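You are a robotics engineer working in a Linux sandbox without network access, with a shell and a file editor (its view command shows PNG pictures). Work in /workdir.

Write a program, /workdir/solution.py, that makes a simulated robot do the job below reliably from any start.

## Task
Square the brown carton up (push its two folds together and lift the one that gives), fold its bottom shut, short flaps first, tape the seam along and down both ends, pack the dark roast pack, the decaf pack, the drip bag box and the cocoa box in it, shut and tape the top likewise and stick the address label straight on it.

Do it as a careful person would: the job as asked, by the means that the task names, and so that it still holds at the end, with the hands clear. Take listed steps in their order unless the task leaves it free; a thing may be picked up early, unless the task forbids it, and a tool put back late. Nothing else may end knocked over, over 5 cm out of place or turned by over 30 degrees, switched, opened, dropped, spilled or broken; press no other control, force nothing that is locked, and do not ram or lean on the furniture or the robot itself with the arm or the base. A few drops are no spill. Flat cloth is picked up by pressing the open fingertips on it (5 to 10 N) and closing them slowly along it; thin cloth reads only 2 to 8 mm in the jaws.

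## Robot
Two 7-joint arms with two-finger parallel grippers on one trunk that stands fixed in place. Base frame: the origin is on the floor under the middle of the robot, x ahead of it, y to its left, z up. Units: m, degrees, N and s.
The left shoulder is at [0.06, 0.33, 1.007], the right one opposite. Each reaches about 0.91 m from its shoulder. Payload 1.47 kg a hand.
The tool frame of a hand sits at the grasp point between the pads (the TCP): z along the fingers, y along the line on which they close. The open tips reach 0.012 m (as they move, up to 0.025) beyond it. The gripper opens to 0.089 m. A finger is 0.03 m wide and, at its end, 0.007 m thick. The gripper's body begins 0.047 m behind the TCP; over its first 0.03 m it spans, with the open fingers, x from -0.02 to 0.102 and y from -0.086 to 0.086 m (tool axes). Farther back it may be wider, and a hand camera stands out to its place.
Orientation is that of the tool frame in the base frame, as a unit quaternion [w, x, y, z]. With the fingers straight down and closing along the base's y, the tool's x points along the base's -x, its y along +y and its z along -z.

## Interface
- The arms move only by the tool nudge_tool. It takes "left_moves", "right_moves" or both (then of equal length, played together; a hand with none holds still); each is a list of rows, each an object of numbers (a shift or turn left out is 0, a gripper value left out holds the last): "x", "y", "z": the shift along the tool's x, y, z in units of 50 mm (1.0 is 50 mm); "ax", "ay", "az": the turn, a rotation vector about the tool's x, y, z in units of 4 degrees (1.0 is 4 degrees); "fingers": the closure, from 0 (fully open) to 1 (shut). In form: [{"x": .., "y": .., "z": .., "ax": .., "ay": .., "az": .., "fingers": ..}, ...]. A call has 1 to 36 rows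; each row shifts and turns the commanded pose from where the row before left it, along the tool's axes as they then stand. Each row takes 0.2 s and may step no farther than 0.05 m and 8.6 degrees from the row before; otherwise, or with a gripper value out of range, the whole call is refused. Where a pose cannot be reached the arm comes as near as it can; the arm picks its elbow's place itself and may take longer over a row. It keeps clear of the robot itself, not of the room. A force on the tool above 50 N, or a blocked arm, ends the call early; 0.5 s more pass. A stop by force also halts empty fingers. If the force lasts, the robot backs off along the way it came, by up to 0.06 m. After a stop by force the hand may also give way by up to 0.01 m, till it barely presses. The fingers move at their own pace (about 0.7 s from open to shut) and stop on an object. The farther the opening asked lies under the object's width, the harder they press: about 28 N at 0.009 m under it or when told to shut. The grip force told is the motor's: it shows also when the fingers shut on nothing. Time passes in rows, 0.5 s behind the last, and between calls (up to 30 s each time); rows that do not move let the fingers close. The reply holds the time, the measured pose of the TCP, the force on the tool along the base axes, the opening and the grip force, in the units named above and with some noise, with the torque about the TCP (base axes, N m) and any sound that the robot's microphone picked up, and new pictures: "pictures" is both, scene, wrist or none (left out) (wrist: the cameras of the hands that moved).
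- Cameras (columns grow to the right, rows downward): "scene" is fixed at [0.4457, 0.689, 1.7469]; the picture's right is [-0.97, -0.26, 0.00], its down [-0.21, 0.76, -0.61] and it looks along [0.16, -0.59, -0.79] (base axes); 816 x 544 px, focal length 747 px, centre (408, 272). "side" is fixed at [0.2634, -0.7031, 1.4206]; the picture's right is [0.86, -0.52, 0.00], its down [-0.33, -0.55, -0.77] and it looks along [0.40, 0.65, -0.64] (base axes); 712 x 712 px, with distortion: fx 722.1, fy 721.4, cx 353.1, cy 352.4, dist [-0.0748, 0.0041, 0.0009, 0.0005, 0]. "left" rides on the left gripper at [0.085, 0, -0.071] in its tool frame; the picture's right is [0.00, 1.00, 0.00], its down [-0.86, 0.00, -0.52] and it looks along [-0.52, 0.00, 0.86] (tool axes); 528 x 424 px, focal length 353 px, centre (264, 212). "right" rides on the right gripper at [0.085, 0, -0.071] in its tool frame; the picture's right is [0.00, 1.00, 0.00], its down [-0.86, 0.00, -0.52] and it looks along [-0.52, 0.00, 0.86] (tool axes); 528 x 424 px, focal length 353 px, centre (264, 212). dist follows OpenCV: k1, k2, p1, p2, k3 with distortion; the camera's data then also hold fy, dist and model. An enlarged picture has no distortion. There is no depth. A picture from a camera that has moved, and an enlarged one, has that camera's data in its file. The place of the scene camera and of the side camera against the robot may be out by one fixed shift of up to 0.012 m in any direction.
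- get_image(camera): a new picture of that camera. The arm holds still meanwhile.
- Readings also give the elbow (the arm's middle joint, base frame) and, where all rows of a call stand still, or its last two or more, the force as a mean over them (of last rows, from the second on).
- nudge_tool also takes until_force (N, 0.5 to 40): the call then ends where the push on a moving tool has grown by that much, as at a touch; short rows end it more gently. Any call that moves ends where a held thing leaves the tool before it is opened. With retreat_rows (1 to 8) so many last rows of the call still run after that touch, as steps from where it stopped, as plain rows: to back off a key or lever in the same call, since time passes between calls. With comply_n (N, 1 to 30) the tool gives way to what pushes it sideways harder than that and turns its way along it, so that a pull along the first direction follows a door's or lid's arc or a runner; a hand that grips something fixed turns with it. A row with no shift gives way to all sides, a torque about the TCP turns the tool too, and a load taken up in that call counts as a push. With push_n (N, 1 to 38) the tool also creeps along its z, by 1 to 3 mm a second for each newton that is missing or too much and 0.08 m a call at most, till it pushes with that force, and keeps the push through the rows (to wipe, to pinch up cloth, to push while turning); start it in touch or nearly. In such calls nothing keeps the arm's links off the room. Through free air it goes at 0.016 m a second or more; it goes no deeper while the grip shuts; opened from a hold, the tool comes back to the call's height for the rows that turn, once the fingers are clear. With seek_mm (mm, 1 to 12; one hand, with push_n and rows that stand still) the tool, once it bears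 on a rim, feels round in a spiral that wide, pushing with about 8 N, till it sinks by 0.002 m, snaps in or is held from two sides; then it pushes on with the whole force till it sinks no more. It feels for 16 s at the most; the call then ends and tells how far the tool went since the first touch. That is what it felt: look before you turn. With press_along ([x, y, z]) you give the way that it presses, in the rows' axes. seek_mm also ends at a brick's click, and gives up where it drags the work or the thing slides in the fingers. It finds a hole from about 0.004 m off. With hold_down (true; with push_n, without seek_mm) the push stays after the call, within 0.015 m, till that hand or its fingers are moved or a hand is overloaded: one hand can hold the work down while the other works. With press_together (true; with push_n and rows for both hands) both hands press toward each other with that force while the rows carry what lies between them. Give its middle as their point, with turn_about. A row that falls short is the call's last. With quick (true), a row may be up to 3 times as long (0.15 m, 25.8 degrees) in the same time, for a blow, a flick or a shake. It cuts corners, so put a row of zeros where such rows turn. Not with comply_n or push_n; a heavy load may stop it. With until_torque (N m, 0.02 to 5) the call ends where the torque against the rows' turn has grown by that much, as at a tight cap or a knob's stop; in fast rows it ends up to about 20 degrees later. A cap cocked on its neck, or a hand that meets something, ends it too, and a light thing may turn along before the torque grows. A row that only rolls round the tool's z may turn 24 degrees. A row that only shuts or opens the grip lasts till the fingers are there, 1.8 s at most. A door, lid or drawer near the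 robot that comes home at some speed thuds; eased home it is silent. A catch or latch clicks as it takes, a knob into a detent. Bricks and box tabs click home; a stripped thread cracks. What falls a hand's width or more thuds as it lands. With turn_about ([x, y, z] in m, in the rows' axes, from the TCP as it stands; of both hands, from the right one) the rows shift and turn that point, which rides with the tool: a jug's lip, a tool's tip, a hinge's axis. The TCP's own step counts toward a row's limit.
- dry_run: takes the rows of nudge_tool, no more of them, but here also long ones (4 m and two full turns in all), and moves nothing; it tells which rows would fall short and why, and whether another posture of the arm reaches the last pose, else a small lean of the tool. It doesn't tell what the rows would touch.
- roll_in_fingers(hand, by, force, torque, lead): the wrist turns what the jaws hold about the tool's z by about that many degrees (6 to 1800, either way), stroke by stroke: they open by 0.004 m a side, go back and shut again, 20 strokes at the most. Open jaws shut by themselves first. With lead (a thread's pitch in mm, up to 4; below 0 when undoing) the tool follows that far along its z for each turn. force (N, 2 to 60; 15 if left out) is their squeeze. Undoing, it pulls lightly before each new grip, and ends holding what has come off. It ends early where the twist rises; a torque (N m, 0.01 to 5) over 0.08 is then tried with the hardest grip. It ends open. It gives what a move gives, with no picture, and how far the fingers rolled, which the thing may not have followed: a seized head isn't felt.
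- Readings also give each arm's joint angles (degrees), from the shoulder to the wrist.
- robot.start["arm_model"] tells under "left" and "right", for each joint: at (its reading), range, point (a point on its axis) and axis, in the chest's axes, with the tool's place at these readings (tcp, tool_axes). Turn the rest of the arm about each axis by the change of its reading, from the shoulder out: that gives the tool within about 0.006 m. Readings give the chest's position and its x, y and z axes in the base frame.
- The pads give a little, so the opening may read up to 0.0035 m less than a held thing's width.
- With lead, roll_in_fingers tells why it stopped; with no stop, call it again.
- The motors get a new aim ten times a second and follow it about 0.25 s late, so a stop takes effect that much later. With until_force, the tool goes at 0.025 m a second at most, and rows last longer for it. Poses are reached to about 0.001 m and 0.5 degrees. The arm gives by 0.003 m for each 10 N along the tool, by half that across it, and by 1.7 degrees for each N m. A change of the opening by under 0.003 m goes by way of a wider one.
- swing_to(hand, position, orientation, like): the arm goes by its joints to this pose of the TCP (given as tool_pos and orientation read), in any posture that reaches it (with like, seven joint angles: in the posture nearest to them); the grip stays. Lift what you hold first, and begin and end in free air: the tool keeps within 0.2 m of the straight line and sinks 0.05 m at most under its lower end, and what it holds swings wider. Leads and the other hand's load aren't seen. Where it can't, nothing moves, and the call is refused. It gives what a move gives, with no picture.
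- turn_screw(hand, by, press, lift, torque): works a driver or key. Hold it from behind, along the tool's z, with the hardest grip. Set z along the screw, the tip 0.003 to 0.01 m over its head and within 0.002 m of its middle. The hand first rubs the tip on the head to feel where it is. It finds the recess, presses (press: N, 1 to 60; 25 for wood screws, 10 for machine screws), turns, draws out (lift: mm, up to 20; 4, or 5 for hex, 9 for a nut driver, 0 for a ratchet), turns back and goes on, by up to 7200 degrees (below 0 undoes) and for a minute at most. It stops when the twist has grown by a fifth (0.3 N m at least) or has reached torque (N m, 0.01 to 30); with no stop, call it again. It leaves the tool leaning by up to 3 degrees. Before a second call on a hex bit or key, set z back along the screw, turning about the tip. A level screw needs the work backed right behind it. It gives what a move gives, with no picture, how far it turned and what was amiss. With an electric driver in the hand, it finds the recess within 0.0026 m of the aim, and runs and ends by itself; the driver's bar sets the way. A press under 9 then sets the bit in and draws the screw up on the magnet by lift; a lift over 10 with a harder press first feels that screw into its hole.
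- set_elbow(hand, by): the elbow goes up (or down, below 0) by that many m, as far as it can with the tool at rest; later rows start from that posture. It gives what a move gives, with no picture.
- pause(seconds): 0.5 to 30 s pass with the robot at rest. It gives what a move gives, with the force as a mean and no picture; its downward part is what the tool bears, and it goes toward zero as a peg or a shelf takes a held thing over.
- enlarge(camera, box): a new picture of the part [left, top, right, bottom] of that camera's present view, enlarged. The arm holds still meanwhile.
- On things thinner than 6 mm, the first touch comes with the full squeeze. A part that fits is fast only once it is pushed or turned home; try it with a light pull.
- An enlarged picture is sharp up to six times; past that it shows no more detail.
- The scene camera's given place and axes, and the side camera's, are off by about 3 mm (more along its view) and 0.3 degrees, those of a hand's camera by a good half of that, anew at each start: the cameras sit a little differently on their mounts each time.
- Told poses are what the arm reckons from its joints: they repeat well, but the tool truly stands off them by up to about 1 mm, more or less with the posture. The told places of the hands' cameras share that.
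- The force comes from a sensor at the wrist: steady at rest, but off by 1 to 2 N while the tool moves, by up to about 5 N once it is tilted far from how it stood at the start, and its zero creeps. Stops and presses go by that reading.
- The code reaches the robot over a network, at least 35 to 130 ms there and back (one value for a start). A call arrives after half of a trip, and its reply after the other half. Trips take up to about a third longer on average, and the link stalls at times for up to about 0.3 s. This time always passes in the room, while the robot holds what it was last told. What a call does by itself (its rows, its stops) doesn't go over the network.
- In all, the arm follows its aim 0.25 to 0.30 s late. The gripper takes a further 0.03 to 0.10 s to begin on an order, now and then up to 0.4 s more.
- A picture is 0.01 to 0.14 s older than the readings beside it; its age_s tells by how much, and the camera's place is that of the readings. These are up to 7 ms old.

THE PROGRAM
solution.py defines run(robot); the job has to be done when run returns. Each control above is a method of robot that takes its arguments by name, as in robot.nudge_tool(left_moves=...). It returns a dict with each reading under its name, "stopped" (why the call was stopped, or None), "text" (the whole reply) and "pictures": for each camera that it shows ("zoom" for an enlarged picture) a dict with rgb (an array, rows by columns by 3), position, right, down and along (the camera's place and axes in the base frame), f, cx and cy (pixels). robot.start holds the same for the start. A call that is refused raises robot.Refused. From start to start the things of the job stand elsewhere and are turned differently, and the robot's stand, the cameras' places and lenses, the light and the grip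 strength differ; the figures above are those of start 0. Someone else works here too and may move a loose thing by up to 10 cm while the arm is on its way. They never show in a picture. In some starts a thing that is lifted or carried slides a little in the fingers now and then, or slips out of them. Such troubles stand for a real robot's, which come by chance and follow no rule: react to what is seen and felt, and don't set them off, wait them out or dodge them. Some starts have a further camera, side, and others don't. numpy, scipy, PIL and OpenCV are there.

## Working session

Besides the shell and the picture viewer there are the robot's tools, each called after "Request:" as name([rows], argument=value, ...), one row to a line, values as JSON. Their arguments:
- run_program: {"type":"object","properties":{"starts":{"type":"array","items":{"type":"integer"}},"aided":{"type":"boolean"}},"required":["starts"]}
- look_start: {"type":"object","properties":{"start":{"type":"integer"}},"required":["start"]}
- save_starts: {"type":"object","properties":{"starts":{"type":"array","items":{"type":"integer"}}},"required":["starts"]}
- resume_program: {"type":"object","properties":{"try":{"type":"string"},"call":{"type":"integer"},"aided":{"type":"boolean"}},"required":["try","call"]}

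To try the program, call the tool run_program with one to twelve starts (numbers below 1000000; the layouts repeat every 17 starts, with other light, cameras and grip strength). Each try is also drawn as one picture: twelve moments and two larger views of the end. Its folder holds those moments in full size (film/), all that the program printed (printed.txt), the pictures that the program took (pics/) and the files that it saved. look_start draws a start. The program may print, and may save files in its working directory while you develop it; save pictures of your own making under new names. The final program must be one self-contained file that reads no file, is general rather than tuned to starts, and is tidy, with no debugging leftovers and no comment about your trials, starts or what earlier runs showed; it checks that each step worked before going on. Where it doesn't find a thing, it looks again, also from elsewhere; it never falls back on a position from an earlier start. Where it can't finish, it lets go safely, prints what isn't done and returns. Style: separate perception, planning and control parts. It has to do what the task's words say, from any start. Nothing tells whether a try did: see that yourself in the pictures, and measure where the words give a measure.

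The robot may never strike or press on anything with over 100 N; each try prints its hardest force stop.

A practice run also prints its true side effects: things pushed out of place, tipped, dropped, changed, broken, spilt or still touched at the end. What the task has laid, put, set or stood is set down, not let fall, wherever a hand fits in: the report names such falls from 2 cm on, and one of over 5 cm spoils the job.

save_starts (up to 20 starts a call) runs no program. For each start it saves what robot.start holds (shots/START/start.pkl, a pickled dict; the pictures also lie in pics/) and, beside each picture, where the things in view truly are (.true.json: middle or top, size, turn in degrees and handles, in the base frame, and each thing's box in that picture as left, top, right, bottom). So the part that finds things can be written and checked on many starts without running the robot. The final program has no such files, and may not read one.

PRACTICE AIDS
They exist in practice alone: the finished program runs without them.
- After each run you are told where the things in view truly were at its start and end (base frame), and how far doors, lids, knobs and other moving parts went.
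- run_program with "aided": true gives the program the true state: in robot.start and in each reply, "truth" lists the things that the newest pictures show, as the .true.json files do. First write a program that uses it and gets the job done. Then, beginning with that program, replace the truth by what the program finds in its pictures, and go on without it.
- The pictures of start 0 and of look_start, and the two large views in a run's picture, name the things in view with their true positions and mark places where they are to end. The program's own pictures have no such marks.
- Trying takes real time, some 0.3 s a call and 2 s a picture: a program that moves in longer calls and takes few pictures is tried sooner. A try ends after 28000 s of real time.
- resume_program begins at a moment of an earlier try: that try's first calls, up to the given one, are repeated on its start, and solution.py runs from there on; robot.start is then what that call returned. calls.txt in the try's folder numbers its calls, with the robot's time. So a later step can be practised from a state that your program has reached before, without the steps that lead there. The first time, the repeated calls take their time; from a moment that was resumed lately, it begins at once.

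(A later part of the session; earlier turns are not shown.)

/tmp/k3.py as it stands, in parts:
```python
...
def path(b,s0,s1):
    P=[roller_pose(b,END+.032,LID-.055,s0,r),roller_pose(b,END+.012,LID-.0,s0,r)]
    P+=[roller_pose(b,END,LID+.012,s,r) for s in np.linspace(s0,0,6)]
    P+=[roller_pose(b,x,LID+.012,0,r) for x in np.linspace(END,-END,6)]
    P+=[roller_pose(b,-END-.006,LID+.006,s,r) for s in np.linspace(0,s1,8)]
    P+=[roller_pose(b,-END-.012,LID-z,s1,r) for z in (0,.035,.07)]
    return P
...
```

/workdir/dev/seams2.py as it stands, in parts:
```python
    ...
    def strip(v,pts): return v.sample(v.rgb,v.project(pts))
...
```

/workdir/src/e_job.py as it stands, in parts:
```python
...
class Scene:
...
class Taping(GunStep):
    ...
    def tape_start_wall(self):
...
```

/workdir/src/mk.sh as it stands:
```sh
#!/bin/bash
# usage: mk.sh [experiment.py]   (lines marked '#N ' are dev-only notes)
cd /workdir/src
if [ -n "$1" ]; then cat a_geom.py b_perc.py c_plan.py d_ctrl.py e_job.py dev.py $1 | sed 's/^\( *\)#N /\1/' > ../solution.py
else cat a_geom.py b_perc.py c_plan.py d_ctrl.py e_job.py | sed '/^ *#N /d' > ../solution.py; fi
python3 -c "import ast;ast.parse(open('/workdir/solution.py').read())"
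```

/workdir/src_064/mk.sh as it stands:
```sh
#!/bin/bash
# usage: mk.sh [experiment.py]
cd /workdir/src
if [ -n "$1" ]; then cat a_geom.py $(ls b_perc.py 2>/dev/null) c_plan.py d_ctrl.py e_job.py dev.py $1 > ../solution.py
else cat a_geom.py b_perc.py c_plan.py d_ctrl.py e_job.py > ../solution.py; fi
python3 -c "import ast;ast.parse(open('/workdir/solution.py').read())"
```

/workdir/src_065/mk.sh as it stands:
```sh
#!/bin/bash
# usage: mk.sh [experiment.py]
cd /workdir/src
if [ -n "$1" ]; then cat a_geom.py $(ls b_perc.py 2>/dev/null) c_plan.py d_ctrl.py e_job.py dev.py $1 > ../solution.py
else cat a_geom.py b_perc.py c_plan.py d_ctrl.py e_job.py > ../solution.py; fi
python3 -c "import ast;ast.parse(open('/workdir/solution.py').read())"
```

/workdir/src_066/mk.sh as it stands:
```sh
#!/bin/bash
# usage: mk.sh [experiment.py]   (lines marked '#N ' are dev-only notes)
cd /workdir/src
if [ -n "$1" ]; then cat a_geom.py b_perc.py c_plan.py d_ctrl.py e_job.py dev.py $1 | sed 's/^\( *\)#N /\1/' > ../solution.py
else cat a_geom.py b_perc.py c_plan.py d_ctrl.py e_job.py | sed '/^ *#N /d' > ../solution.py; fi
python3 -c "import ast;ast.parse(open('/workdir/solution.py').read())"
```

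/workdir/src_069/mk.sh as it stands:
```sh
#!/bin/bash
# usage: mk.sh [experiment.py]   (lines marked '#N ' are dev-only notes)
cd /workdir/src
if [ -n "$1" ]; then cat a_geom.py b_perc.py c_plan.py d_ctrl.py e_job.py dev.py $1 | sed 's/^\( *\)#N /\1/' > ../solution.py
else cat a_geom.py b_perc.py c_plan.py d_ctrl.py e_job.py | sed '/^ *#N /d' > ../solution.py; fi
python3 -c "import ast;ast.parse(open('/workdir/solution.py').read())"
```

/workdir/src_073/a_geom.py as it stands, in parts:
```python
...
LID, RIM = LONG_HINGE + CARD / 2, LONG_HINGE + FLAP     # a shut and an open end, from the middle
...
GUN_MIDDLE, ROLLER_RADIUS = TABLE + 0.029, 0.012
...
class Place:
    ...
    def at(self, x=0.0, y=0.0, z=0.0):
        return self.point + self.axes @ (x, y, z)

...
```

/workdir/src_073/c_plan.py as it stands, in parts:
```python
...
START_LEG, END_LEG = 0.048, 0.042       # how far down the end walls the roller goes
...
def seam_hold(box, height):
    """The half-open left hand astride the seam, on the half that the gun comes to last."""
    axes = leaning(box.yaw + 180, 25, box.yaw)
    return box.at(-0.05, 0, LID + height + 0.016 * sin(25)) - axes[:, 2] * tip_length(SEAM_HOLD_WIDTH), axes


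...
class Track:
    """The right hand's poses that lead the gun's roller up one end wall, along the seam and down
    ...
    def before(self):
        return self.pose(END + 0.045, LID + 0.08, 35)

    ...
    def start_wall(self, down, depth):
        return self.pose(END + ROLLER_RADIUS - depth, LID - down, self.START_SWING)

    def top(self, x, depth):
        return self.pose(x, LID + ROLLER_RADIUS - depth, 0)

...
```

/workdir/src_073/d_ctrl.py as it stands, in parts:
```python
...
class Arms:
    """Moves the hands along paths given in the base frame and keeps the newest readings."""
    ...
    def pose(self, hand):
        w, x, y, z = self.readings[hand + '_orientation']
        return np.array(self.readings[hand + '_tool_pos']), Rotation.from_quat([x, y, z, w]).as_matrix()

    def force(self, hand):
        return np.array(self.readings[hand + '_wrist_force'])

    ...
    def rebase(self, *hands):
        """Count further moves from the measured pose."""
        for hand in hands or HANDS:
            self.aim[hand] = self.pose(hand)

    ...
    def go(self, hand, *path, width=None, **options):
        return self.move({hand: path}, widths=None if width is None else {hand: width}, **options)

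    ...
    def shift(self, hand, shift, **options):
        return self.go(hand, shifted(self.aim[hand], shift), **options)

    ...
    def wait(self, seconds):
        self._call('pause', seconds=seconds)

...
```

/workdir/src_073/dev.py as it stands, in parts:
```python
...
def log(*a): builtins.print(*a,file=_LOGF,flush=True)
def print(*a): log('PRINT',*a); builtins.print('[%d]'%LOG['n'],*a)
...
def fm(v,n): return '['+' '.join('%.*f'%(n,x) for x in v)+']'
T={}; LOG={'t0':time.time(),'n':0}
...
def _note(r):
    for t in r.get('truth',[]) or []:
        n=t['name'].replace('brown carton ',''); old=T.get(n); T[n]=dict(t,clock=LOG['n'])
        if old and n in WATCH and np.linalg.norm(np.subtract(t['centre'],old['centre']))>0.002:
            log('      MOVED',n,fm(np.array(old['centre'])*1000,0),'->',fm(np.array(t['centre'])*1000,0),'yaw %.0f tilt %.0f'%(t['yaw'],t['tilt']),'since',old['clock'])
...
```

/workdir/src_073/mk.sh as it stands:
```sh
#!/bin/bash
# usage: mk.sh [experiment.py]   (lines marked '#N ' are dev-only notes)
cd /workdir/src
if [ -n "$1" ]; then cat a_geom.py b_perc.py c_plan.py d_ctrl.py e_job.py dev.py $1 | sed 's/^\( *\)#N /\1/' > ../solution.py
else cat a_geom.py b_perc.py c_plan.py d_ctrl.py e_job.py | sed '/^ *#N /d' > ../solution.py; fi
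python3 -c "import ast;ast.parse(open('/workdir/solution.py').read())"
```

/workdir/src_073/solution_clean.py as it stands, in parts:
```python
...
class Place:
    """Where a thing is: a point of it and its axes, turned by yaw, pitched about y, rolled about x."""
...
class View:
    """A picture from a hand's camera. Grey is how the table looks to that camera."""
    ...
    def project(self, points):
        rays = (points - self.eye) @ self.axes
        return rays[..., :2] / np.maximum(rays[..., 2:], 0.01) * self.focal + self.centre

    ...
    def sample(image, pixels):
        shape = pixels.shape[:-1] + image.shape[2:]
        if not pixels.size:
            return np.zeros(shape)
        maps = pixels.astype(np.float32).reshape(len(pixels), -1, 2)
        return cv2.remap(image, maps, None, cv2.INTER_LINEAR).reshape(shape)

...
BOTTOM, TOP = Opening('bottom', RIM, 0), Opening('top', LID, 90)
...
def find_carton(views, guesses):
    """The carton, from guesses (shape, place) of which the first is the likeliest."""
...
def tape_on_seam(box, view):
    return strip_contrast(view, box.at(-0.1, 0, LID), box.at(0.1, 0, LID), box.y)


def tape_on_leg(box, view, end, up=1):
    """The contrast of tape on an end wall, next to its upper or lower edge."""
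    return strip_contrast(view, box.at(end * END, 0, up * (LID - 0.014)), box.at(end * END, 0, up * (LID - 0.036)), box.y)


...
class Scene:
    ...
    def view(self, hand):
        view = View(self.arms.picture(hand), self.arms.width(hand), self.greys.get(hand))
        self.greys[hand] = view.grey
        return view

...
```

View /workdir/v/seams.png

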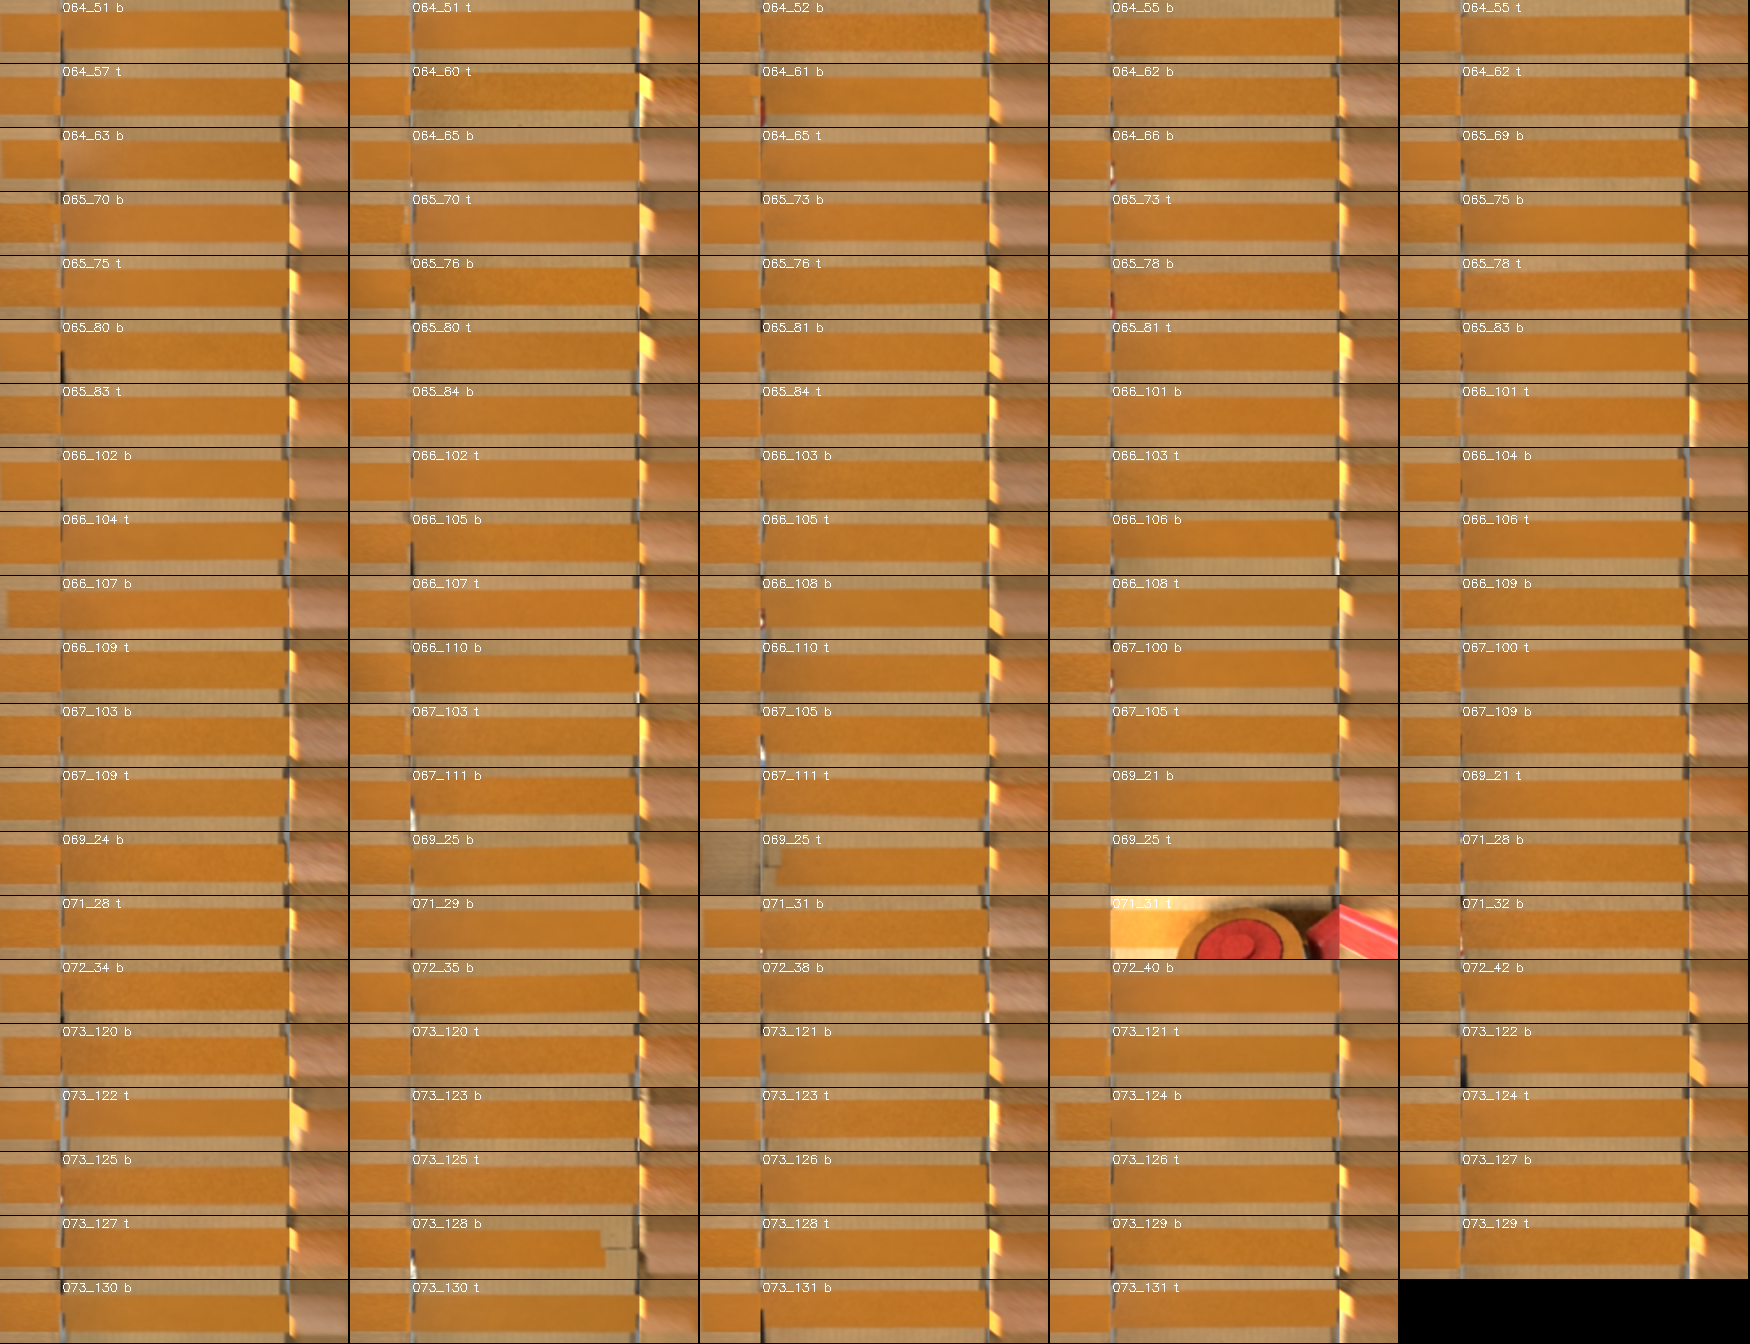

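```bash
cd /workdir; python3 - <<'E'
import glob,re
rows=[]
for f in sorted(glob.glob('runs/06[4-9]_*/log.txt')+glob.glob('runs/07*/log.txt')):
    L=open(f).read().split('\n')
    for i,l in enumerate(L):
        if '# early' in l:
            e=float(l.split()[2]); P=[]; calls=[]
            for m in L[i+1:i+70]:
                if '# early' in m or 'PRINT' in m: break
                if '# push' in m: P.append(float(m.split()[2]))
                if re.match(r'\d+ t',m) and ' r[' in m: calls.append(m)
            fz=[float(re.search(r'r\[[^]]*\] F\[([^]]*)\]',c).group(1).split()[2]) for c in calls[:6]]
            snd=['r' if 'rip' in c else '-' for c in calls[:6]]
            if len(P)>=5: rows.append((P[3],e,P[:6],fz[3],''.join(snd),f.split('/')[1]))
rows.sort()
for r in rows[:22]+rows[-6:]: print(r)
import numpy as np
a=np.array([r[:2] for r in rows]); print(len(a),a.mean(0),a.std(0),np.corrcoef(a.T)[0,1], np.polyfit(a[:,1],a[:,0],1))
E
for s in 120 121 122 123 124 125 126 127 128 129 130 131; do python3 - <<E
L=[l.split() for l in open('/workdir/runs/073_start$s/calls.txt')]
L=[l for l in L if l and l[0].isdigit()]
out=[]
for i,l in enumerate(L):
    if l[3]=='set_elbow' and L[i-1][3]=='swing_to':
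        t=[float(m[1]) for m in L[i+4:i+18]]
        out.append(' '.join('%.1f'%(b-a) for a,b in zip(t,t[1:])))
print($s,' || '.join(out))
E
done
```

```text
(1.4, 0.5, [5.6, 5.1, 4.9, 1.4, 6.8, 11.5], -5.2, '-rr--r', '064_start63')
(1.9, -0.5, [5.5, 5.2, 5.7, 1.9, 7.3, 10.2], -4.3, '-rr--r', '064_start57')
(4.9, 0.4, [5.3, 5.5, 5.6, 4.9, 9.1, 9.5], -4.4, 'r-r-rr', '064_start65')
(5.0, 0.4, [5.0, 4.5, 6.7, 5.0, 8.8, 7.5], -2.4, '-rr-r-', '065_start80')
(5.5, -0.3, [5.3, 5.7, 5.7, 5.5, 9.2, 8.3], -4.1, 'rrr-rr', '065_start83')
(5.6, 0.7, [5.0, 5.2, 5.2, 5.6, 9.3, 8.1], -3.7, 'rrr-rr', '064_start57')
(5.8, -0.5, [4.7, 6.2, 4.6, 5.8, 9.1, 7.0], -3.9, 'r-r-r-', '067_start109')
(6.0, 0.4, [4.8, 4.5, 5.2, 6.0, 8.5, 7.7], -4.0, 'rrr-rr', '072_start42')
(6.8, -2.2, [5.6, 4.5, 5.5, 6.8, 7.8, 9.4], -6.4, 'r-r-r-', '065_start75')
(6.9, -0.3, [6.1, 5.0, 5.2, 6.9, 8.7, 8.3], -4.4, 'r-rrr-', '065_start81')
(6.9, 0.8, [5.2, 4.0, 5.4, 6.9, 8.5, 7.2], -2.6, 'r-r-rr', '065_start80')
(7.0, -2.0, [5.0, 5.5, 5.6, 7.0, 8.6, 8.5], -4.6, 'r-r-r-', '064_start62')
(7.0, 0.4, [5.1, 4.5, 5.4, 7.0, 9.3, 6.3], -5.1, 'rrr-r-', '065_start81')
(7.2, -4.5, [5.3, 5.1, 5.6, 7.2, 8.0, 9.9], -0.9, '-rrrr-', '065_start78')
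(7.2, 0.4, [5.2, 5.0, 5.8, 7.2, 9.1, 7.5], -2.1, '-rrrr-', '067_start100')
(7.2, 3.0, [4.6, 5.2, 4.9, 7.2, 8.1, 7.4], -3.2, 'r-rrrr', '065_start76')
(7.2, 3.1, [5.0, 4.4, 5.9, 7.2, 9.2, 9.0], -4.5, 'rrr-rr', '064_start55')
(7.3, -0.1, [6.2, 5.4, 5.4, 7.3, 8.0, 8.4], -1.4, 'rrr-rr', '071_start31')
(7.3, -0.0, [6.0, 4.8, 5.2, 7.3, 7.9, 8.7], -3.7, 'r-r-rr', '067_start103')
(7.5, 3.3, [4.4, 5.0, 6.0, 7.5, 7.5, 8.5], -6.7, '-rr-r-', '064_start51')
(7.6, -2.3, [5.3, 4.9, 5.5, 7.6, 8.3, 8.6], -4.6, 'r-r-r-', '064_start65')
(7.7, 0.2, [4.6, 5.0, 4.4, 7.7, 7.9, 7.9], -2.7, 'r-rrr-', '065_start76')
(10.6, -2.6, [5.0, 5.2, 5.0, 10.6, 7.6, 8.5], 1.8, 'rrrrrr', '069_start21')
(10.7, -3.1, [4.9, 6.1, 5.5, 10.7, 8.4, 8.9], 0.0, 'rrrrrr', '064_start61')
(11.0, -2.5, [5.3, 5.4, 4.8, 11.0, 7.4, 7.7], 2.1, 'r-rrr-', '065_start70')
(11.2, -3.1, [5.2, 5.2, 5.3, 11.2, 7.3, 10.0], 1.7, 'rrrrrr', '071_start28')
(11.6, -3.3, [4.9, 5.8, 5.8, 11.6, 7.7, 7.4], 5.4, '-rrrr-', '069_start25')
(12.0, -3.5, [6.0, 5.0, 4.7, 12.0, 8.0, 7.7], 1.2, '-rrrr-', '067_start105')
62 [ 8.30967742 -0.84516129] [2.0383983 2.1050383] -0.39480680408030233 [-0.38230825  7.98656528]
120 1.2 0.8 0.9 0.8 0.8 0.8 0.9 0.8 1.0 1.2 2.5 1.8 0.8 || 1.2 0.8 0.9 0.8 0.8 1.0 0.8 1.0 1.3 2.4 2.0 0.9 1.4
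121 2.0 0.8 0.8 0.8 0.8 0.8 1.0 1.2 2.4 2.1 0.9 1.4 1.1 || 1.3 0.8 0.8 1.0 0.8 0.8 0.8 1.0 1.2 2.4 2.1 0.8 1.3
122 1.1 0.9 0.8 0.8 0.8 0.8 0.8 1.0 1.2 2.4 2.0 0.8 1.3 || 1.2 0.8 0.8 0.8 0.8 0.8 0.8 1.0 1.2 2.4 2.1 0.8 1.3
123 1.2 0.8 0.8 0.8 0.8 0.9 1.0 1.2 2.5 2.0 0.9 1.3 1.8 || 1.3 0.8 0.8 0.9 0.8 0.8 1.0 1.3 2.5 2.0 0.9 1.3 1.2
124 1.4 0.8 0.9 0.8 0.8 0.9 0.8 1.0 1.2 2.6 2.1 0.8 1.3 || 2.0 0.8 0.9 0.9 0.8 0.8 0.9 1.0 1.2 2.4 2.1 0.8 1.4
125 1.3 0.9 0.9 0.9 0.9 1.8 0.9 1.0 1.4 2.7 2.1 0.9 1.5 || 1.3 0.9 1.0 0.9 0.9 1.0 1.0 0.9 1.1 1.3 2.4 1.9 0.9
126 2.0 0.9 0.9 0.8 1.1 1.2 2.5 2.0 0.9 1.4 1.9 2.6 1.2 || 1.3 1.0 0.9 0.9 0.9 0.8 1.1 1.4 2.5 2.0 0.9 1.4 1.1
127 2.6 0.8 0.8 0.8 0.8 0.8 0.8 0.8 0.8 1.0 1.2 2.4 1.8 || 2.0 0.8 0.8 0.8 0.8 0.8 0.8 0.9 0.8 1.0 1.2 2.4 2.0
128 2.0 0.7 1.0 0.8 0.7 1.0 1.2 2.4 2.0 0.8 1.3 1.2 2.5 || 1.2 0.8 0.8 0.7 0.8 0.8 0.8 1.0 1.2 2.3 2.0 0.8 1.4
129 1.2 0.9 0.8 0.8 0.8 0.8 0.8 1.0 1.2 2.5 2.0 0.8 1.4 || 1.2 0.8 0.8 0.8 0.8 0.8 1.0 1.2 2.4 2.0 0.8 1.3 1.1
130 2.0 0.8 0.9 0.8 0.9 0.9 0.8 0.9 1.0 1.3 2.4 1.9 0.8 || 2.0 0.9 0.8 0.9 0.8 1.0 0.8 1.1 1.2 2.5 2.0 0.9 1.4
131 1.2 0.8 0.9 0.8 0.9 0.8 1.0 1.3 2.4 2.0 0.9 1.3 1.1 || 1.2 0.8 0.9 0.8 0.8 0.9 0.8 1.0 1.2 2.5 2.0 0.8 1.5
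```

```bash
cd /workdir; cat > solution.py <<'E'
def run(robot):
    s=robot.start
    print({k:s[k] for k in s if k in('clock','heard','stopped','right_tool_pos','right_wrist_force','right_wrist_torque','right_width')})
    print([(t['name'],t['centre'],t.get('now')) for t in s.get('truth',[]) if 'gun' in t['name'] or 'bottom' in t['name'] or t['name']=='brown carton'])
    robot.enlarge(camera='scene',box=[250,200,550,400])
E
```

```text
(no output)
```

Request:
resume_program(try="073_start128", call=136, aided=true)

```text
start 128: the program ran to its end; ended at 270 s after 1 calls; force stops 0; side effects: parcel back bottom is still touched; parcel front bottom is still touched; parcel gun is still touched; picture: runs/074_start128/film.png
truly, at the start (base frame, m): brown carton middle [0.68, 0.035, 0.742], turned -90.0 degrees; dark roast pack middle [0.563, 0.354, 0.762], turned 164.0 degrees; brown carton inside top [0.63, 0.035, 0.838], turned -90.0 degrees; decaf pack middle [0.585, -0.332, 0.762], turned -2.0 degrees; drip bag box middle [0.644, 0.202, 0.76], turned -113.0 degrees; cocoa box middle [0.727, -0.314, 0.761], turned -87.0 degrees; address label middle [0.678, 0.335, 0.815], turned -90.0 degrees; brown carton back bottom flap middle [0.576, -0.155, 0.752], turned to 0.0 degrees (shut 90.0, open 0.0); brown carton right bottom flap middle [0.58, -0.17, 0.745], turned to -0.0 degrees (shut 90.0, open 0.0); brown carton back wall middle [0.68, -0.155, 0.752], turned to 178.0 degrees (shut 90.0, open 0.0); brown carton right wall middle [0.68, -0.17, 0.745], turned to 2.0 degrees (shut 90.0, open 0.0); brown carton front bottom flap middle [0.576, 0.035, 0.742], turned to 0.0 degrees (shut 90.0, open 0.0); brown carton left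 bottom flap middle [0.58, 0.05, 0.749], turned to 0.0 degrees (shut 90.0, open 0.0); brown carton left wall middle [0.68, 0.05, 0.749], turned to 2.0 degrees (shut 90.0, open 0.0); brown carton back top flap middle [0.784, -0.155, 0.752], turned to 0.0 degrees (shut 90.0, open 0.0); brown carton right top flap middle [0.78, -0.17, 0.745], turned to -0.0 degrees (shut 90.0, open 0.0)
truly, at the end (base frame, m): brown carton middle [0.681, 0.036, 0.891], turned 139.0 degrees; dark roast pack middle [0.563, 0.354, 0.762], turned 164.0 degrees; brown carton inside top [0.617, -0.036, 0.941], turned 139.0 degrees; decaf pack middle [0.585, -0.332, 0.762], turned -2.0 degrees; drip bag box middle [0.614, 0.21, 0.76], turned -113.0 degrees; cocoa box middle [0.754, -0.314, 0.761], turned -87.0 degrees; address label middle [0.678, 0.335, 0.815], turned -90.0 degrees; brown carton right bottom flap middle [0.566, 0.007, 0.943], turned to 90.0 degrees (shut 90.0, open 0.0); brown carton back bottom flap middle [0.581, -0.069, 0.947], turned to 90.2 degrees (shut 90.0, open 0.0); red tape gun middle [0.753, -0.154, 1.091], turned 109.0 degrees; brown carton front bottom flap middle [0.649, 0.0, 0.947], turned to 90.2 degrees (shut 90.0, open 0.0); brown carton left bottom flap middle [0.663, -0.076, 0.943], turned to 90.0 degrees (shut 90.0, open 0.0); brown carton back wall middle [0.549, -0.106, 0.891], turned to 91.5 degrees (shut 90.0, open 0.0); brown carton left wall middle [0.699, -0.109, 0.891], turned to 88.5 degrees (shut 90.0, open 0.0); brown carton back top flap middle [0.55, -0.105, 0.788], turned to 1.3 degrees (shut 90.0, open 0.0); brown carton front top flap middle [0.68, 0.035, 0.788], turned to 2.2 degrees (shut 90.0, open 0.0)
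truly, parts that move: brown carton back bottom flap turns from 90 (shut) to 0 (open) degrees: 0 at the start, 0 to 90.3 on the way, 90.2 at the end; brown carton right bottom flap turns from 90 (shut) to 0 (open) degrees: -0 at the start, -0 to 96.6 on the way, 90 at the end; brown carton back wall turns from 90 (shut) to 0 (open) degrees: 178 at the start, 46 to 178 on the way, 91.5 at the end; brown carton right wall turns from 90 (shut) to 0 (open) degrees: 2 at the start, 2 to 134 on the way, 88.5 at the end; brown carton front bottom flap turns from 90 (shut) to 0 (open) degrees: 0 at the start, 0 to 90.2 on the way, 90.2 at the end; brown carton left bottom flap turns from 90 (shut) to 0 (open) degrees: 0 at the start, -0.1 to 96.8 on the way, 90 at the end; brown carton left wall turns from 90 (shut) to 0 (open) degrees: 2 at the start, 2 to 134 on the way, 88.5 at the end; brown carton back top flap turns from 90 (shut) to 0 (open) degrees: 0 at the start, -0.1 to 3.7 on the way, 1.3 at the end
{'stopped': None, 'clock': 269.7, 'right_tool_pos': [0.741, -0.1555, 1.1415], 'right_wrist_force': [-0.3, -1.1, 0.0], 'right_wrist_torque': [0.01, 0.21, 0.12], 'right_width': 0.022}
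[('brown carton', [0.681, 0.036, 0.891], None), ('brown carton right bottom flap', [0.566, 0.007, 0.943], 90.0), ('brown carton back bottom flap', [0.581, -0.069, 0.947], 90.2), ('red tape gun', [0.753, -0.154, 1.091], None), ('brown carton front bottom flap', [0.649, 0.0, 0.947], 90.2), ('brown carton left bottom flap', [0.663, -0.076, 0.943], 90.0)]
```

Request:
resume_program(try="073_start128", call=137, aided=true)

```text
start 128: the program ran to its end; ended at 272 s after 1 calls; force stops 0; side effects: parcel back bottom is still touched; parcel front bottom is still touched; parcel gun is still touched; picture: runs/075_start128/film.png
truly, at the start (base frame, m): brown carton middle [0.68, 0.035, 0.742], turned -90.0 degrees; dark roast pack middle [0.563, 0.354, 0.762], turned 164.0 degrees; brown carton inside top [0.63, 0.035, 0.838], turned -90.0 degrees; decaf pack middle [0.585, -0.332, 0.762], turned -2.0 degrees; drip bag box middle [0.644, 0.202, 0.76], turned -113.0 degrees; cocoa box middle [0.727, -0.314, 0.761], turned -87.0 degrees; address label middle [0.678, 0.335, 0.815], turned -90.0 degrees; brown carton back bottom flap middle [0.576, -0.155, 0.752], turned to 0.0 degrees (shut 90.0, open 0.0); brown carton right bottom flap middle [0.58, -0.17, 0.745], turned to -0.0 degrees (shut 90.0, open 0.0); brown carton back wall middle [0.68, -0.155, 0.752], turned to 178.0 degrees (shut 90.0, open 0.0); brown carton right wall middle [0.68, -0.17, 0.745], turned to 2.0 degrees (shut 90.0, open 0.0); brown carton front bottom flap middle [0.576, 0.035, 0.742], turned to 0.0 degrees (shut 90.0, open 0.0); brown carton left bottom flap middle [0.58, 0.05, 0.749], turned to 0.0 degrees (shut 90.0, open 0.0); brown carton left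 wall middle [0.68, 0.05, 0.749], turned to 2.0 degrees (shut 90.0, open 0.0); brown carton back top flap middle [0.784, -0.155, 0.752], turned to 0.0 degrees (shut 90.0, open 0.0); brown carton right top flap middle [0.78, -0.17, 0.745], turned to -0.0 degrees (shut 90.0, open 0.0)
truly, at the end (base frame, m): brown carton middle [0.681, 0.036, 0.891], turned 139.0 degrees; dark roast pack middle [0.563, 0.354, 0.762], turned 164.0 degrees; brown carton inside top [0.617, -0.036, 0.941], turned 139.0 degrees; decaf pack middle [0.585, -0.332, 0.762], turned -2.0 degrees; drip bag box middle [0.614, 0.21, 0.76], turned -113.0 degrees; cocoa box middle [0.754, -0.314, 0.761], turned -87.0 degrees; address label middle [0.678, 0.335, 0.815], turned -90.0 degrees; brown carton right bottom flap middle [0.566, 0.007, 0.943], turned to 90.0 degrees (shut 90.0, open 0.0); brown carton back bottom flap middle [0.581, -0.069, 0.947], turned to 90.2 degrees (shut 90.0, open 0.0); red tape gun middle [0.713, -0.12, 1.102], turned 54.0 degrees; brown carton front bottom flap middle [0.649, 0.0, 0.947], turned to 90.3 degrees (shut 90.0, open 0.0); brown carton right wall middle [0.531, 0.039, 0.891], turned to 88.5 degrees (shut 90.0, open 0.0); brown carton left bottom flap middle [0.663, -0.076, 0.943], turned to 90.0 degrees (shut 90.0, open 0.0); brown carton back wall middle [0.549, -0.106, 0.891], turned to 91.5 degrees (shut 90.0, open 0.0); brown carton right top flap middle [0.531, 0.04, 0.791], turned to 0.1 degrees (shut 90.0, open 0.0); brown carton left wall middle [0.699, -0.109, 0.891], turned to 88.5 degrees (shut 90.0, open 0.0)
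truly, parts that move: brown carton back bottom flap turns from 90 (shut) to 0 (open) degrees: 0 at the start, 0 to 90.2 on the way, 90.2 at the end; brown carton right bottom flap turns from 90 (shut) to 0 (open) degrees: -0 at the start, -0 to 90 on the way, 90 at the end; brown carton back wall turns from 90 (shut) to 0 (open) degrees: 178 at the start, 91.5 to 178 on the way, 91.5 at the end; brown carton right wall turns from 90 (shut) to 0 (open) degrees: 2 at the start, 2 to 88.5 on the way, 88.5 at the end; brown carton front bottom flap turns from 90 (shut) to 0 (open) degrees: 0 at the start, 0 to 90.3 on the way, 90.3 at the end; brown carton left bottom flap turns from 90 (shut) to 0 (open) degrees: 0 at the start, 0 to 90 on the way, 90 at the end; brown carton left wall turns from 90 (shut) to 0 (open) degrees: 2 at the start, 2 to 88.5 on the way, 88.5 at the end; brown carton back top flap turns from 90 (shut) to 0 (open) degrees: 0 at the start, 0 to 0 on the way, 0 at the end
{'stopped': None, 'clock': 271.7, 'right_tool_pos': [0.6949, -0.1147, 1.1506], 'right_wrist_force': [0.6, -1.8, 5.6], 'right_wrist_torque': [-0.05, 0.16, 0.12], 'right_width': 0.022}
[('brown carton', [0.681, 0.036, 0.891], None), ('brown carton right bottom flap', [0.566, 0.007, 0.943], 90.0), ('brown carton back bottom flap', [0.581, -0.069, 0.947], 90.2), ('red tape gun', [0.713, -0.12, 1.102], None), ('brown carton front bottom flap', [0.649, 0.0, 0.947], 90.3), ('brown carton left bottom flap', [0.663, -0.076, 0.943], 90.0)]
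```

```bash
cd /workdir; cat > dev/box128.py <<'E'
import glob, json, sys, cv2, numpy as np
sys.path.insert(0,'/workdir/src_073')
import solution_clean as S
def load(p):
    j=json.load(open(p[:-4]+'.json')); j['rgb']=cv2.imread(p)[...,::-1]
    return j
ps=[p for p in sorted(glob.glob('runs/073_start128/pics/*.png'))]
print([p.split('/')[-1] for p in ps[:26]])
greys={}
for q in ps[4:]:
    h='left' if 'left' in q else 'right'
    if h not in greys: greys[h]=S.View(load(q),S.FULL_WIDTH).grey
n=[int(p.split('/')[-1][:3]) for p in ps]
k=[i for i in range(1,len(n)) if n[i]-n[i-1]>=50][0]
pair=ps[k-5:k-3]; print(pair)
vs=[S.View(load(q),S.FULL_WIDTH,greys['left' if 'left' in q else 'right']) for q in pair]
b=S.find_carton(vs,[(S.BOTTOM.folded,S.Place((0.612,-0.04,0.891),-42))]); print(b.point,b.yaw,b.skew)
E
python3 dev/box128.py; sed -n 508,625p src/e_job.py | grep -n "#N" ; cat src/x13.py | head -30
```

```text
['000_left.png', '000_right.png', '000_scene.png', '000_side.png', '005_left.png', '006_right.png', '008_left.png', '020_left.png', '023_right.png', '034_right.png', '036_left.png', '037_right.png', '058_left.png', '059_right.png', '061_left.png', '062_right.png', '081_left.png', '082_right.png', '120_left.png', '121_right.png', '125_right.png', '128_right.png', '143_left.png', '200_left.png', '201_right.png', '204_left.png']
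['runs/073_start128/pics/120_left.png', 'runs/073_start128/pics/121_right.png']
[ 0.61193991 -0.03599551  0.891     ] -41.61715499898378 -1.4333380550094819
9:        #N self.note('tape %.2f %.2f %.2f' % (tape_on_seam(box, near), tape_on_leg(box, near, -1), tape_on_leg(box, far, 1)))
51:            #N self.note('push %.1f drag %.1f depth %.1f' % (force @ normal, force @ np.cross(self.track.box.y, normal), depth * 1000))
83:        #N self.note('early %.1f' % ((push / STIFFNESS - depth) * 1000))
110:        #N self.note('cut at %d' % swing)
import random
INJ={'n':None,'rnd':random.Random(),'off':False,'rows':0}
def gun_truth():
    t=T['red tape gun']; return '%s yaw %.0f tilt %.0f'%(fm(np.array(t['centre'])*1000,0),t['yaw'],t['tilt'])
_call1=Arms._call
def _call2(s,control,**a):
    if control=='nudge_tool' and 'right_moves' in a and s.carrying['right'] and INJ['n'] is not None and not INJ['off'] and LOG['tag'].startswith('tap'):
        n=len(a['right_moves']); INJ['rows']+=n
        if INJ['n']<n:
            k=INJ['n']; INJ['n']=None; a={m:[dict(r) for r in v[:k+3]] for m,v in a.items() if m.endswith('moves')}
            a['right_moves'][k]['fingers']=0.4
            _call1(s,control,**a); s.rebase(); s.carrying['right']=False; p=s.pose('right')[0]; s.grip('right',FULL_WIDTH); s.wait(2); s.picture('scene')
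            print('DROP row',INJ['rows']-n+k,'from',fm(p*1000,0)); raise Trouble('injected')
        INJ['n']-=n
    return _call1(s,control,**a)
Arms._call=_call2
_act=Taping.act
def act(s):
    s.k=getattr(s,'k',0)+1; INJ['n']=INJ['rnd'].randint(5,INJ_MAX[s.k-1]) if s.k<=len(INJ_MAX) else None; INJ['rows']=0; INJ['off']=False; LOG['tag']=s.text
    try: _act(s)
    finally: INJ['n']=None
Taping.act=act
INJ_MAX=(85,170)
_take=GunStep.take_gun
def take(s): LOG['tag']=s.text; _take(s)
GunStep.take_gun=take
_sw=Arms.swing
def swing(s,hand,pose,angles):
    if angles is ELBOW_OUT_POSTURE: INJ['off']=True
    _sw(s,hand,pose,angles)
```

```bash
cd /workdir; cat > src/x15.py <<'E'
CASES=[(0,0),(0,4),(0,-4),(0,8),(0,-8),(4,0),(-4,0),(0,0)]
def run(robot):
    _note(robot.start); arms=Arms(robot); scene=Scene(arms); st=Taping(scene,BOTTOM); arms.carrying['right']=True
    box=Place((0.61194,-0.036,0.891),-41.617)
    arms.go('left',seam_hold(box,-0.0145),step=0.015)
    for dx,dz in CASES:
        log('CASE',dx,dz); out=[]
        st.track=track=Track(Place(box.at(0,0,dz/1000),box.yaw))
        try:
            fc=track.first_corner
            def first_corner(*a):
                out.append('wall:'+arms.sounds.replace(' ','').replace('None','')); arms.sounds=''
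                track.box=Place(track.box.at(dx/1000),box.yaw); return fc(*a)
            track.first_corner=first_corner
            st.tape_start_wall()
            out.append('corner:%s F%s'%(arms.sounds.strip(),fm(box.axes.T@arms.force('right'),1))); arms.sounds=''
            for x in (0.082,0.075):
                arms.go('right',track.top(x,0.005),step=0.01)
                out.append('top:%s F%s'%(arms.sounds.strip(),fm(box.axes.T@arms.force('right'),1))); arms.sounds=''
            for sw in (30,45,55):
                arms.go('right',track.pose(0.075,LID+ROLLER_RADIUS-0.002,sw),step=0.02)
                if 'snap' in arms.sounds: break
            out.append('cut %d %s'%(sw,arms.sounds.strip())); arms.sounds=''
        except Trouble as t: out.append(str(t))
        print(dx,dz,'len %.1f'%((track.roller[0]-0.185)*1000),' | '.join(out))
        arms.shift('right',0.04*Z+0.02*box.x); track=Track(box)
        arms.go('right',track.before(),track.start_wall(START_LEG,-0.025)); arms.wait(0.5); arms.rebase('right')
E
src/mk.sh x15.py
```

```text
(no output)
```

Request:
resume_program(try="073_start128", call=127, aided=true)

```text
start 128: the program ran to its end; ended at 392 s after 104 calls; force stops 0; side effects: parcel back bottom is still touched; parcel front bottom is still touched; parcel gun is still touched; picture: runs/076_start128/film.png
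truly, at the start (base frame, m): brown carton middle [0.68, 0.035, 0.742], turned -90.0 degrees; dark roast pack middle [0.563, 0.354, 0.762], turned 164.0 degrees; brown carton inside top [0.63, 0.035, 0.838], turned -90.0 degrees; decaf pack middle [0.585, -0.332, 0.762], turned -2.0 degrees; drip bag box middle [0.644, 0.202, 0.76], turned -113.0 degrees; cocoa box middle [0.727, -0.314, 0.761], turned -87.0 degrees; address label middle [0.678, 0.335, 0.815], turned -90.0 degrees; brown carton back bottom flap middle [0.576, -0.155, 0.752], turned to 0.0 degrees (shut 90.0, open 0.0); brown carton right bottom flap middle [0.58, -0.17, 0.745], turned to -0.0 degrees (shut 90.0, open 0.0); brown carton back wall middle [0.68, -0.155, 0.752], turned to 178.0 degrees (shut 90.0, open 0.0); brown carton right wall middle [0.68, -0.17, 0.745], turned to 2.0 degrees (shut 90.0, open 0.0); brown carton front bottom flap middle [0.576, 0.035, 0.742], turned to 0.0 degrees (shut 90.0, open 0.0); brown carton left bottom flap middle [0.58, 0.05, 0.749], turned to 0.0 degrees (shut 90.0, open 0.0); brown carton left wall middle [0.68, 0.05, 0.749], turned to 2.0 degrees (shut 90.0, open 0.0); brown carton back top flap middle [0.784, -0.155, 0.752], turned to 0.0 degrees (shut 90.0, open 0.0); brown carton right top flap middle [0.78, -0.17, 0.745], turned to -0.0 degrees (shut 90.0, open 0.0)
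truly, at the end (base frame, m): brown carton middle [0.681, 0.037, 0.891], turned 139.0 degrees; dark roast pack middle [0.563, 0.354, 0.762], turned 164.0 degrees; brown carton inside top [0.617, -0.036, 0.941], turned 139.0 degrees; decaf pack middle [0.585, -0.332, 0.762], turned -2.0 degrees; drip bag box middle [0.614, 0.21, 0.76], turned -113.0 degrees; cocoa box middle [0.754, -0.314, 0.761], turned -87.0 degrees; address label middle [0.678, 0.335, 0.815], turned -90.0 degrees; brown carton right bottom flap middle [0.567, 0.007, 0.943], turned to 90.0 degrees (shut 90.0, open 0.0); brown carton back bottom flap middle [0.581, -0.069, 0.947], turned to 90.2 degrees (shut 90.0, open 0.0); brown carton front bottom flap middle [0.65, 0.001, 0.947], turned to 90.2 degrees (shut 90.0, open 0.0); red tape gun middle [0.831, -0.224, 0.917], turned 129.0 degrees; brown carton left bottom flap middle [0.664, -0.075, 0.943], turned to 90.0 degrees (shut 90.0, open 0.0); brown carton back wall middle [0.55, -0.105, 0.891], turned to 91.6 degrees (shut 90.0, open 0.0); brown carton left wall middle [0.699, -0.108, 0.891], turned to 88.4 degrees (shut 90.0, open 0.0); brown carton back top flap middle [0.55, -0.105, 0.788], turned to 0.9 degrees (shut 90.0, open 0.0); brown carton front top flap middle [0.68, 0.035, 0.788], turned to 2.3 degrees (shut 90.0, open 0.0)
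truly, parts that move: brown carton back bottom flap turns from 90 (shut) to 0 (open) degrees: 0 at the start, 0 to 90.3 on the way, 90.2 at the end; brown carton right bottom flap turns from 90 (shut) to 0 (open) degrees: -0 at the start, -0 to 96.6 on the way, 90 at the end; brown carton back wall turns from 90 (shut) to 0 (open) degrees: 178 at the start, 46 to 178 on the way, 91.6 at the end; brown carton right wall turns from 90 (shut) to 0 (open) degrees: 2 at the start, 2 to 134 on the way, 88.4 at the end; brown carton front bottom flap turns from 90 (shut) to 0 (open) degrees: 0 at the start, 0 to 90.3 on the way, 90.2 at the end; brown carton left bottom flap turns from 90 (shut) to 0 (open) degrees: 0 at the start, -0.1 to 96.8 on the way, 90 at the end; brown carton left wall turns from 90 (shut) to 0 (open) degrees: 2 at the start, 2 to 134 on the way, 88.4 at the end; brown carton back top flap turns from 90 (shut) to 0 (open) degrees: 0 at the start, -0.1 to 3.7 on the way, 0.9 at the end
[14] 0 0 len 6.8 wall:riprip | corner:rip F[1.0 -1.8 0.4] | top:rip F[1.4 -1.0 5.7] | top: F[1.6 -1.2 5.5] | cut 55 rip snap
[30] 0 4 len 7.4 wall:ripriprip | corner:rip F[0.6 -1.4 -2.0] | top: F[0.5 -1.7 -2.3] | top: F[0.6 -1.6 -2.4] | cut 55 snap
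[46] 0 -4 len 7.2 wall:ripriprip | corner:rip F[1.7 -1.2 3.0] | top:rip F[1.8 -1.5 8.1] | top:rip F[1.6 -1.2 6.9] | cut 55 snap
[62] 0 8 len 7.4 wall:riprip | corner: F[-0.1 -1.1 -2.6] | top: F[0.9 -1.3 -2.6] | top: F[1.0 -1.5 -2.3] | cut 55 snap
[72] 0 -8 len 10.8 the tape does not stick
[81] 4 0 len 13.1 the tape does not stick
[91] -4 0 len 11.0 the tape does not stick
[101] 0 0 len 10.8 the tape does not stick
```

```bash
cd /workdir; src/mk.sh; cmp solution.py src_073/solution_clean.py && echo "clean build restored"
cat > dev/seams3.py <<'E'
import glob, json, sys, os, pickle, cv2, numpy as np
sys.path.insert(0,'/workdir/src_073')
import solution_clean as S
def load(p):
    j=json.load(open(p[:-4]+'.json')); j['rgb']=cv2.imread(p)[...,::-1]
    return j
def contrast(view,start,end,across,parts):
    def tint(offset):
        logs=np.log(view.sample(view.rgb,view.project(np.linspace(start,end,8*parts)+offset*across))+0.02)
        return (logs-logs.mean(1,keepdims=True)).reshape(parts,8,3).mean(1)
    card=(tint(-0.045)+tint(0.045))/2
    return min(np.linalg.norm(tint(o)-card,axis=1).min() for o in (-0.008,0.008))
out=pickle.load(open('dev/seams.pkl','rb')); rows=[]
for p,(name,four,greys,pt,yaw) in out.items():
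    box=S.Place(pt,yaw); v=S.View(load(four[0]),S.FULL_WIDTH,greys['left'])
    vs=[S.View(load(q),S.FULL_WIDTH,greys['left' if 'left' in q else 'right']) for q in four[2:]]
    rows.append((p.split('/')[1],name,S.tape_on_seam(box,v),*[contrast(v,box.at(-e,0,S.LID),box.at(e,0,S.LID),box.y,n) for e,n in((0.1,20),(0.104,20),(0.108,20))],S.tape_on_leg(box,vs[0],-1),S.tape_on_leg(box,vs[1],1)))
for k in (3,4,5,6,7):
    print(k,[(r[0][:3]+r[0][9:],r[1][0],round(float(r[k]),3)) for r in sorted(rows,key=lambda r:r[k])[:6]])
E
python3 dev/seams3.py
```

```text
clean build restored
3 [('073128', 'b', 0.0), ('06925', 't', 0.189), ('07131', 't', 0.407), ('066105', 't', 0.639), ('066107', 'b', 0.648), ('06575', 'b', 0.648)]
4 [('073128', 'b', 0.001), ('06925', 't', 0.021), ('07131', 't', 0.394), ('066105', 't', 0.645), ('06575', 'b', 0.646), ('066107', 'b', 0.652)]
5 [('073128', 'b', 0.003), ('06925', 't', 0.008), ('07131', 't', 0.403), ('066110', 'b', 0.557), ('06570', 't', 0.585), ('06581', 'b', 0.624)]
6 [('06925', 't', 0.007), ('07238', 'b', 0.538), ('073126', 'b', 0.542), ('066105', 'b', 0.545), ('066107', 't', 0.548), ('06575', 'b', 0.548)]
7 [('066103', 't', 0.037), ('067109', 't', 0.039), ('07128', 't', 0.042), ('073123', 't', 0.046), ('066106', 't', 0.048), ('06460', 't', 0.048)]
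```

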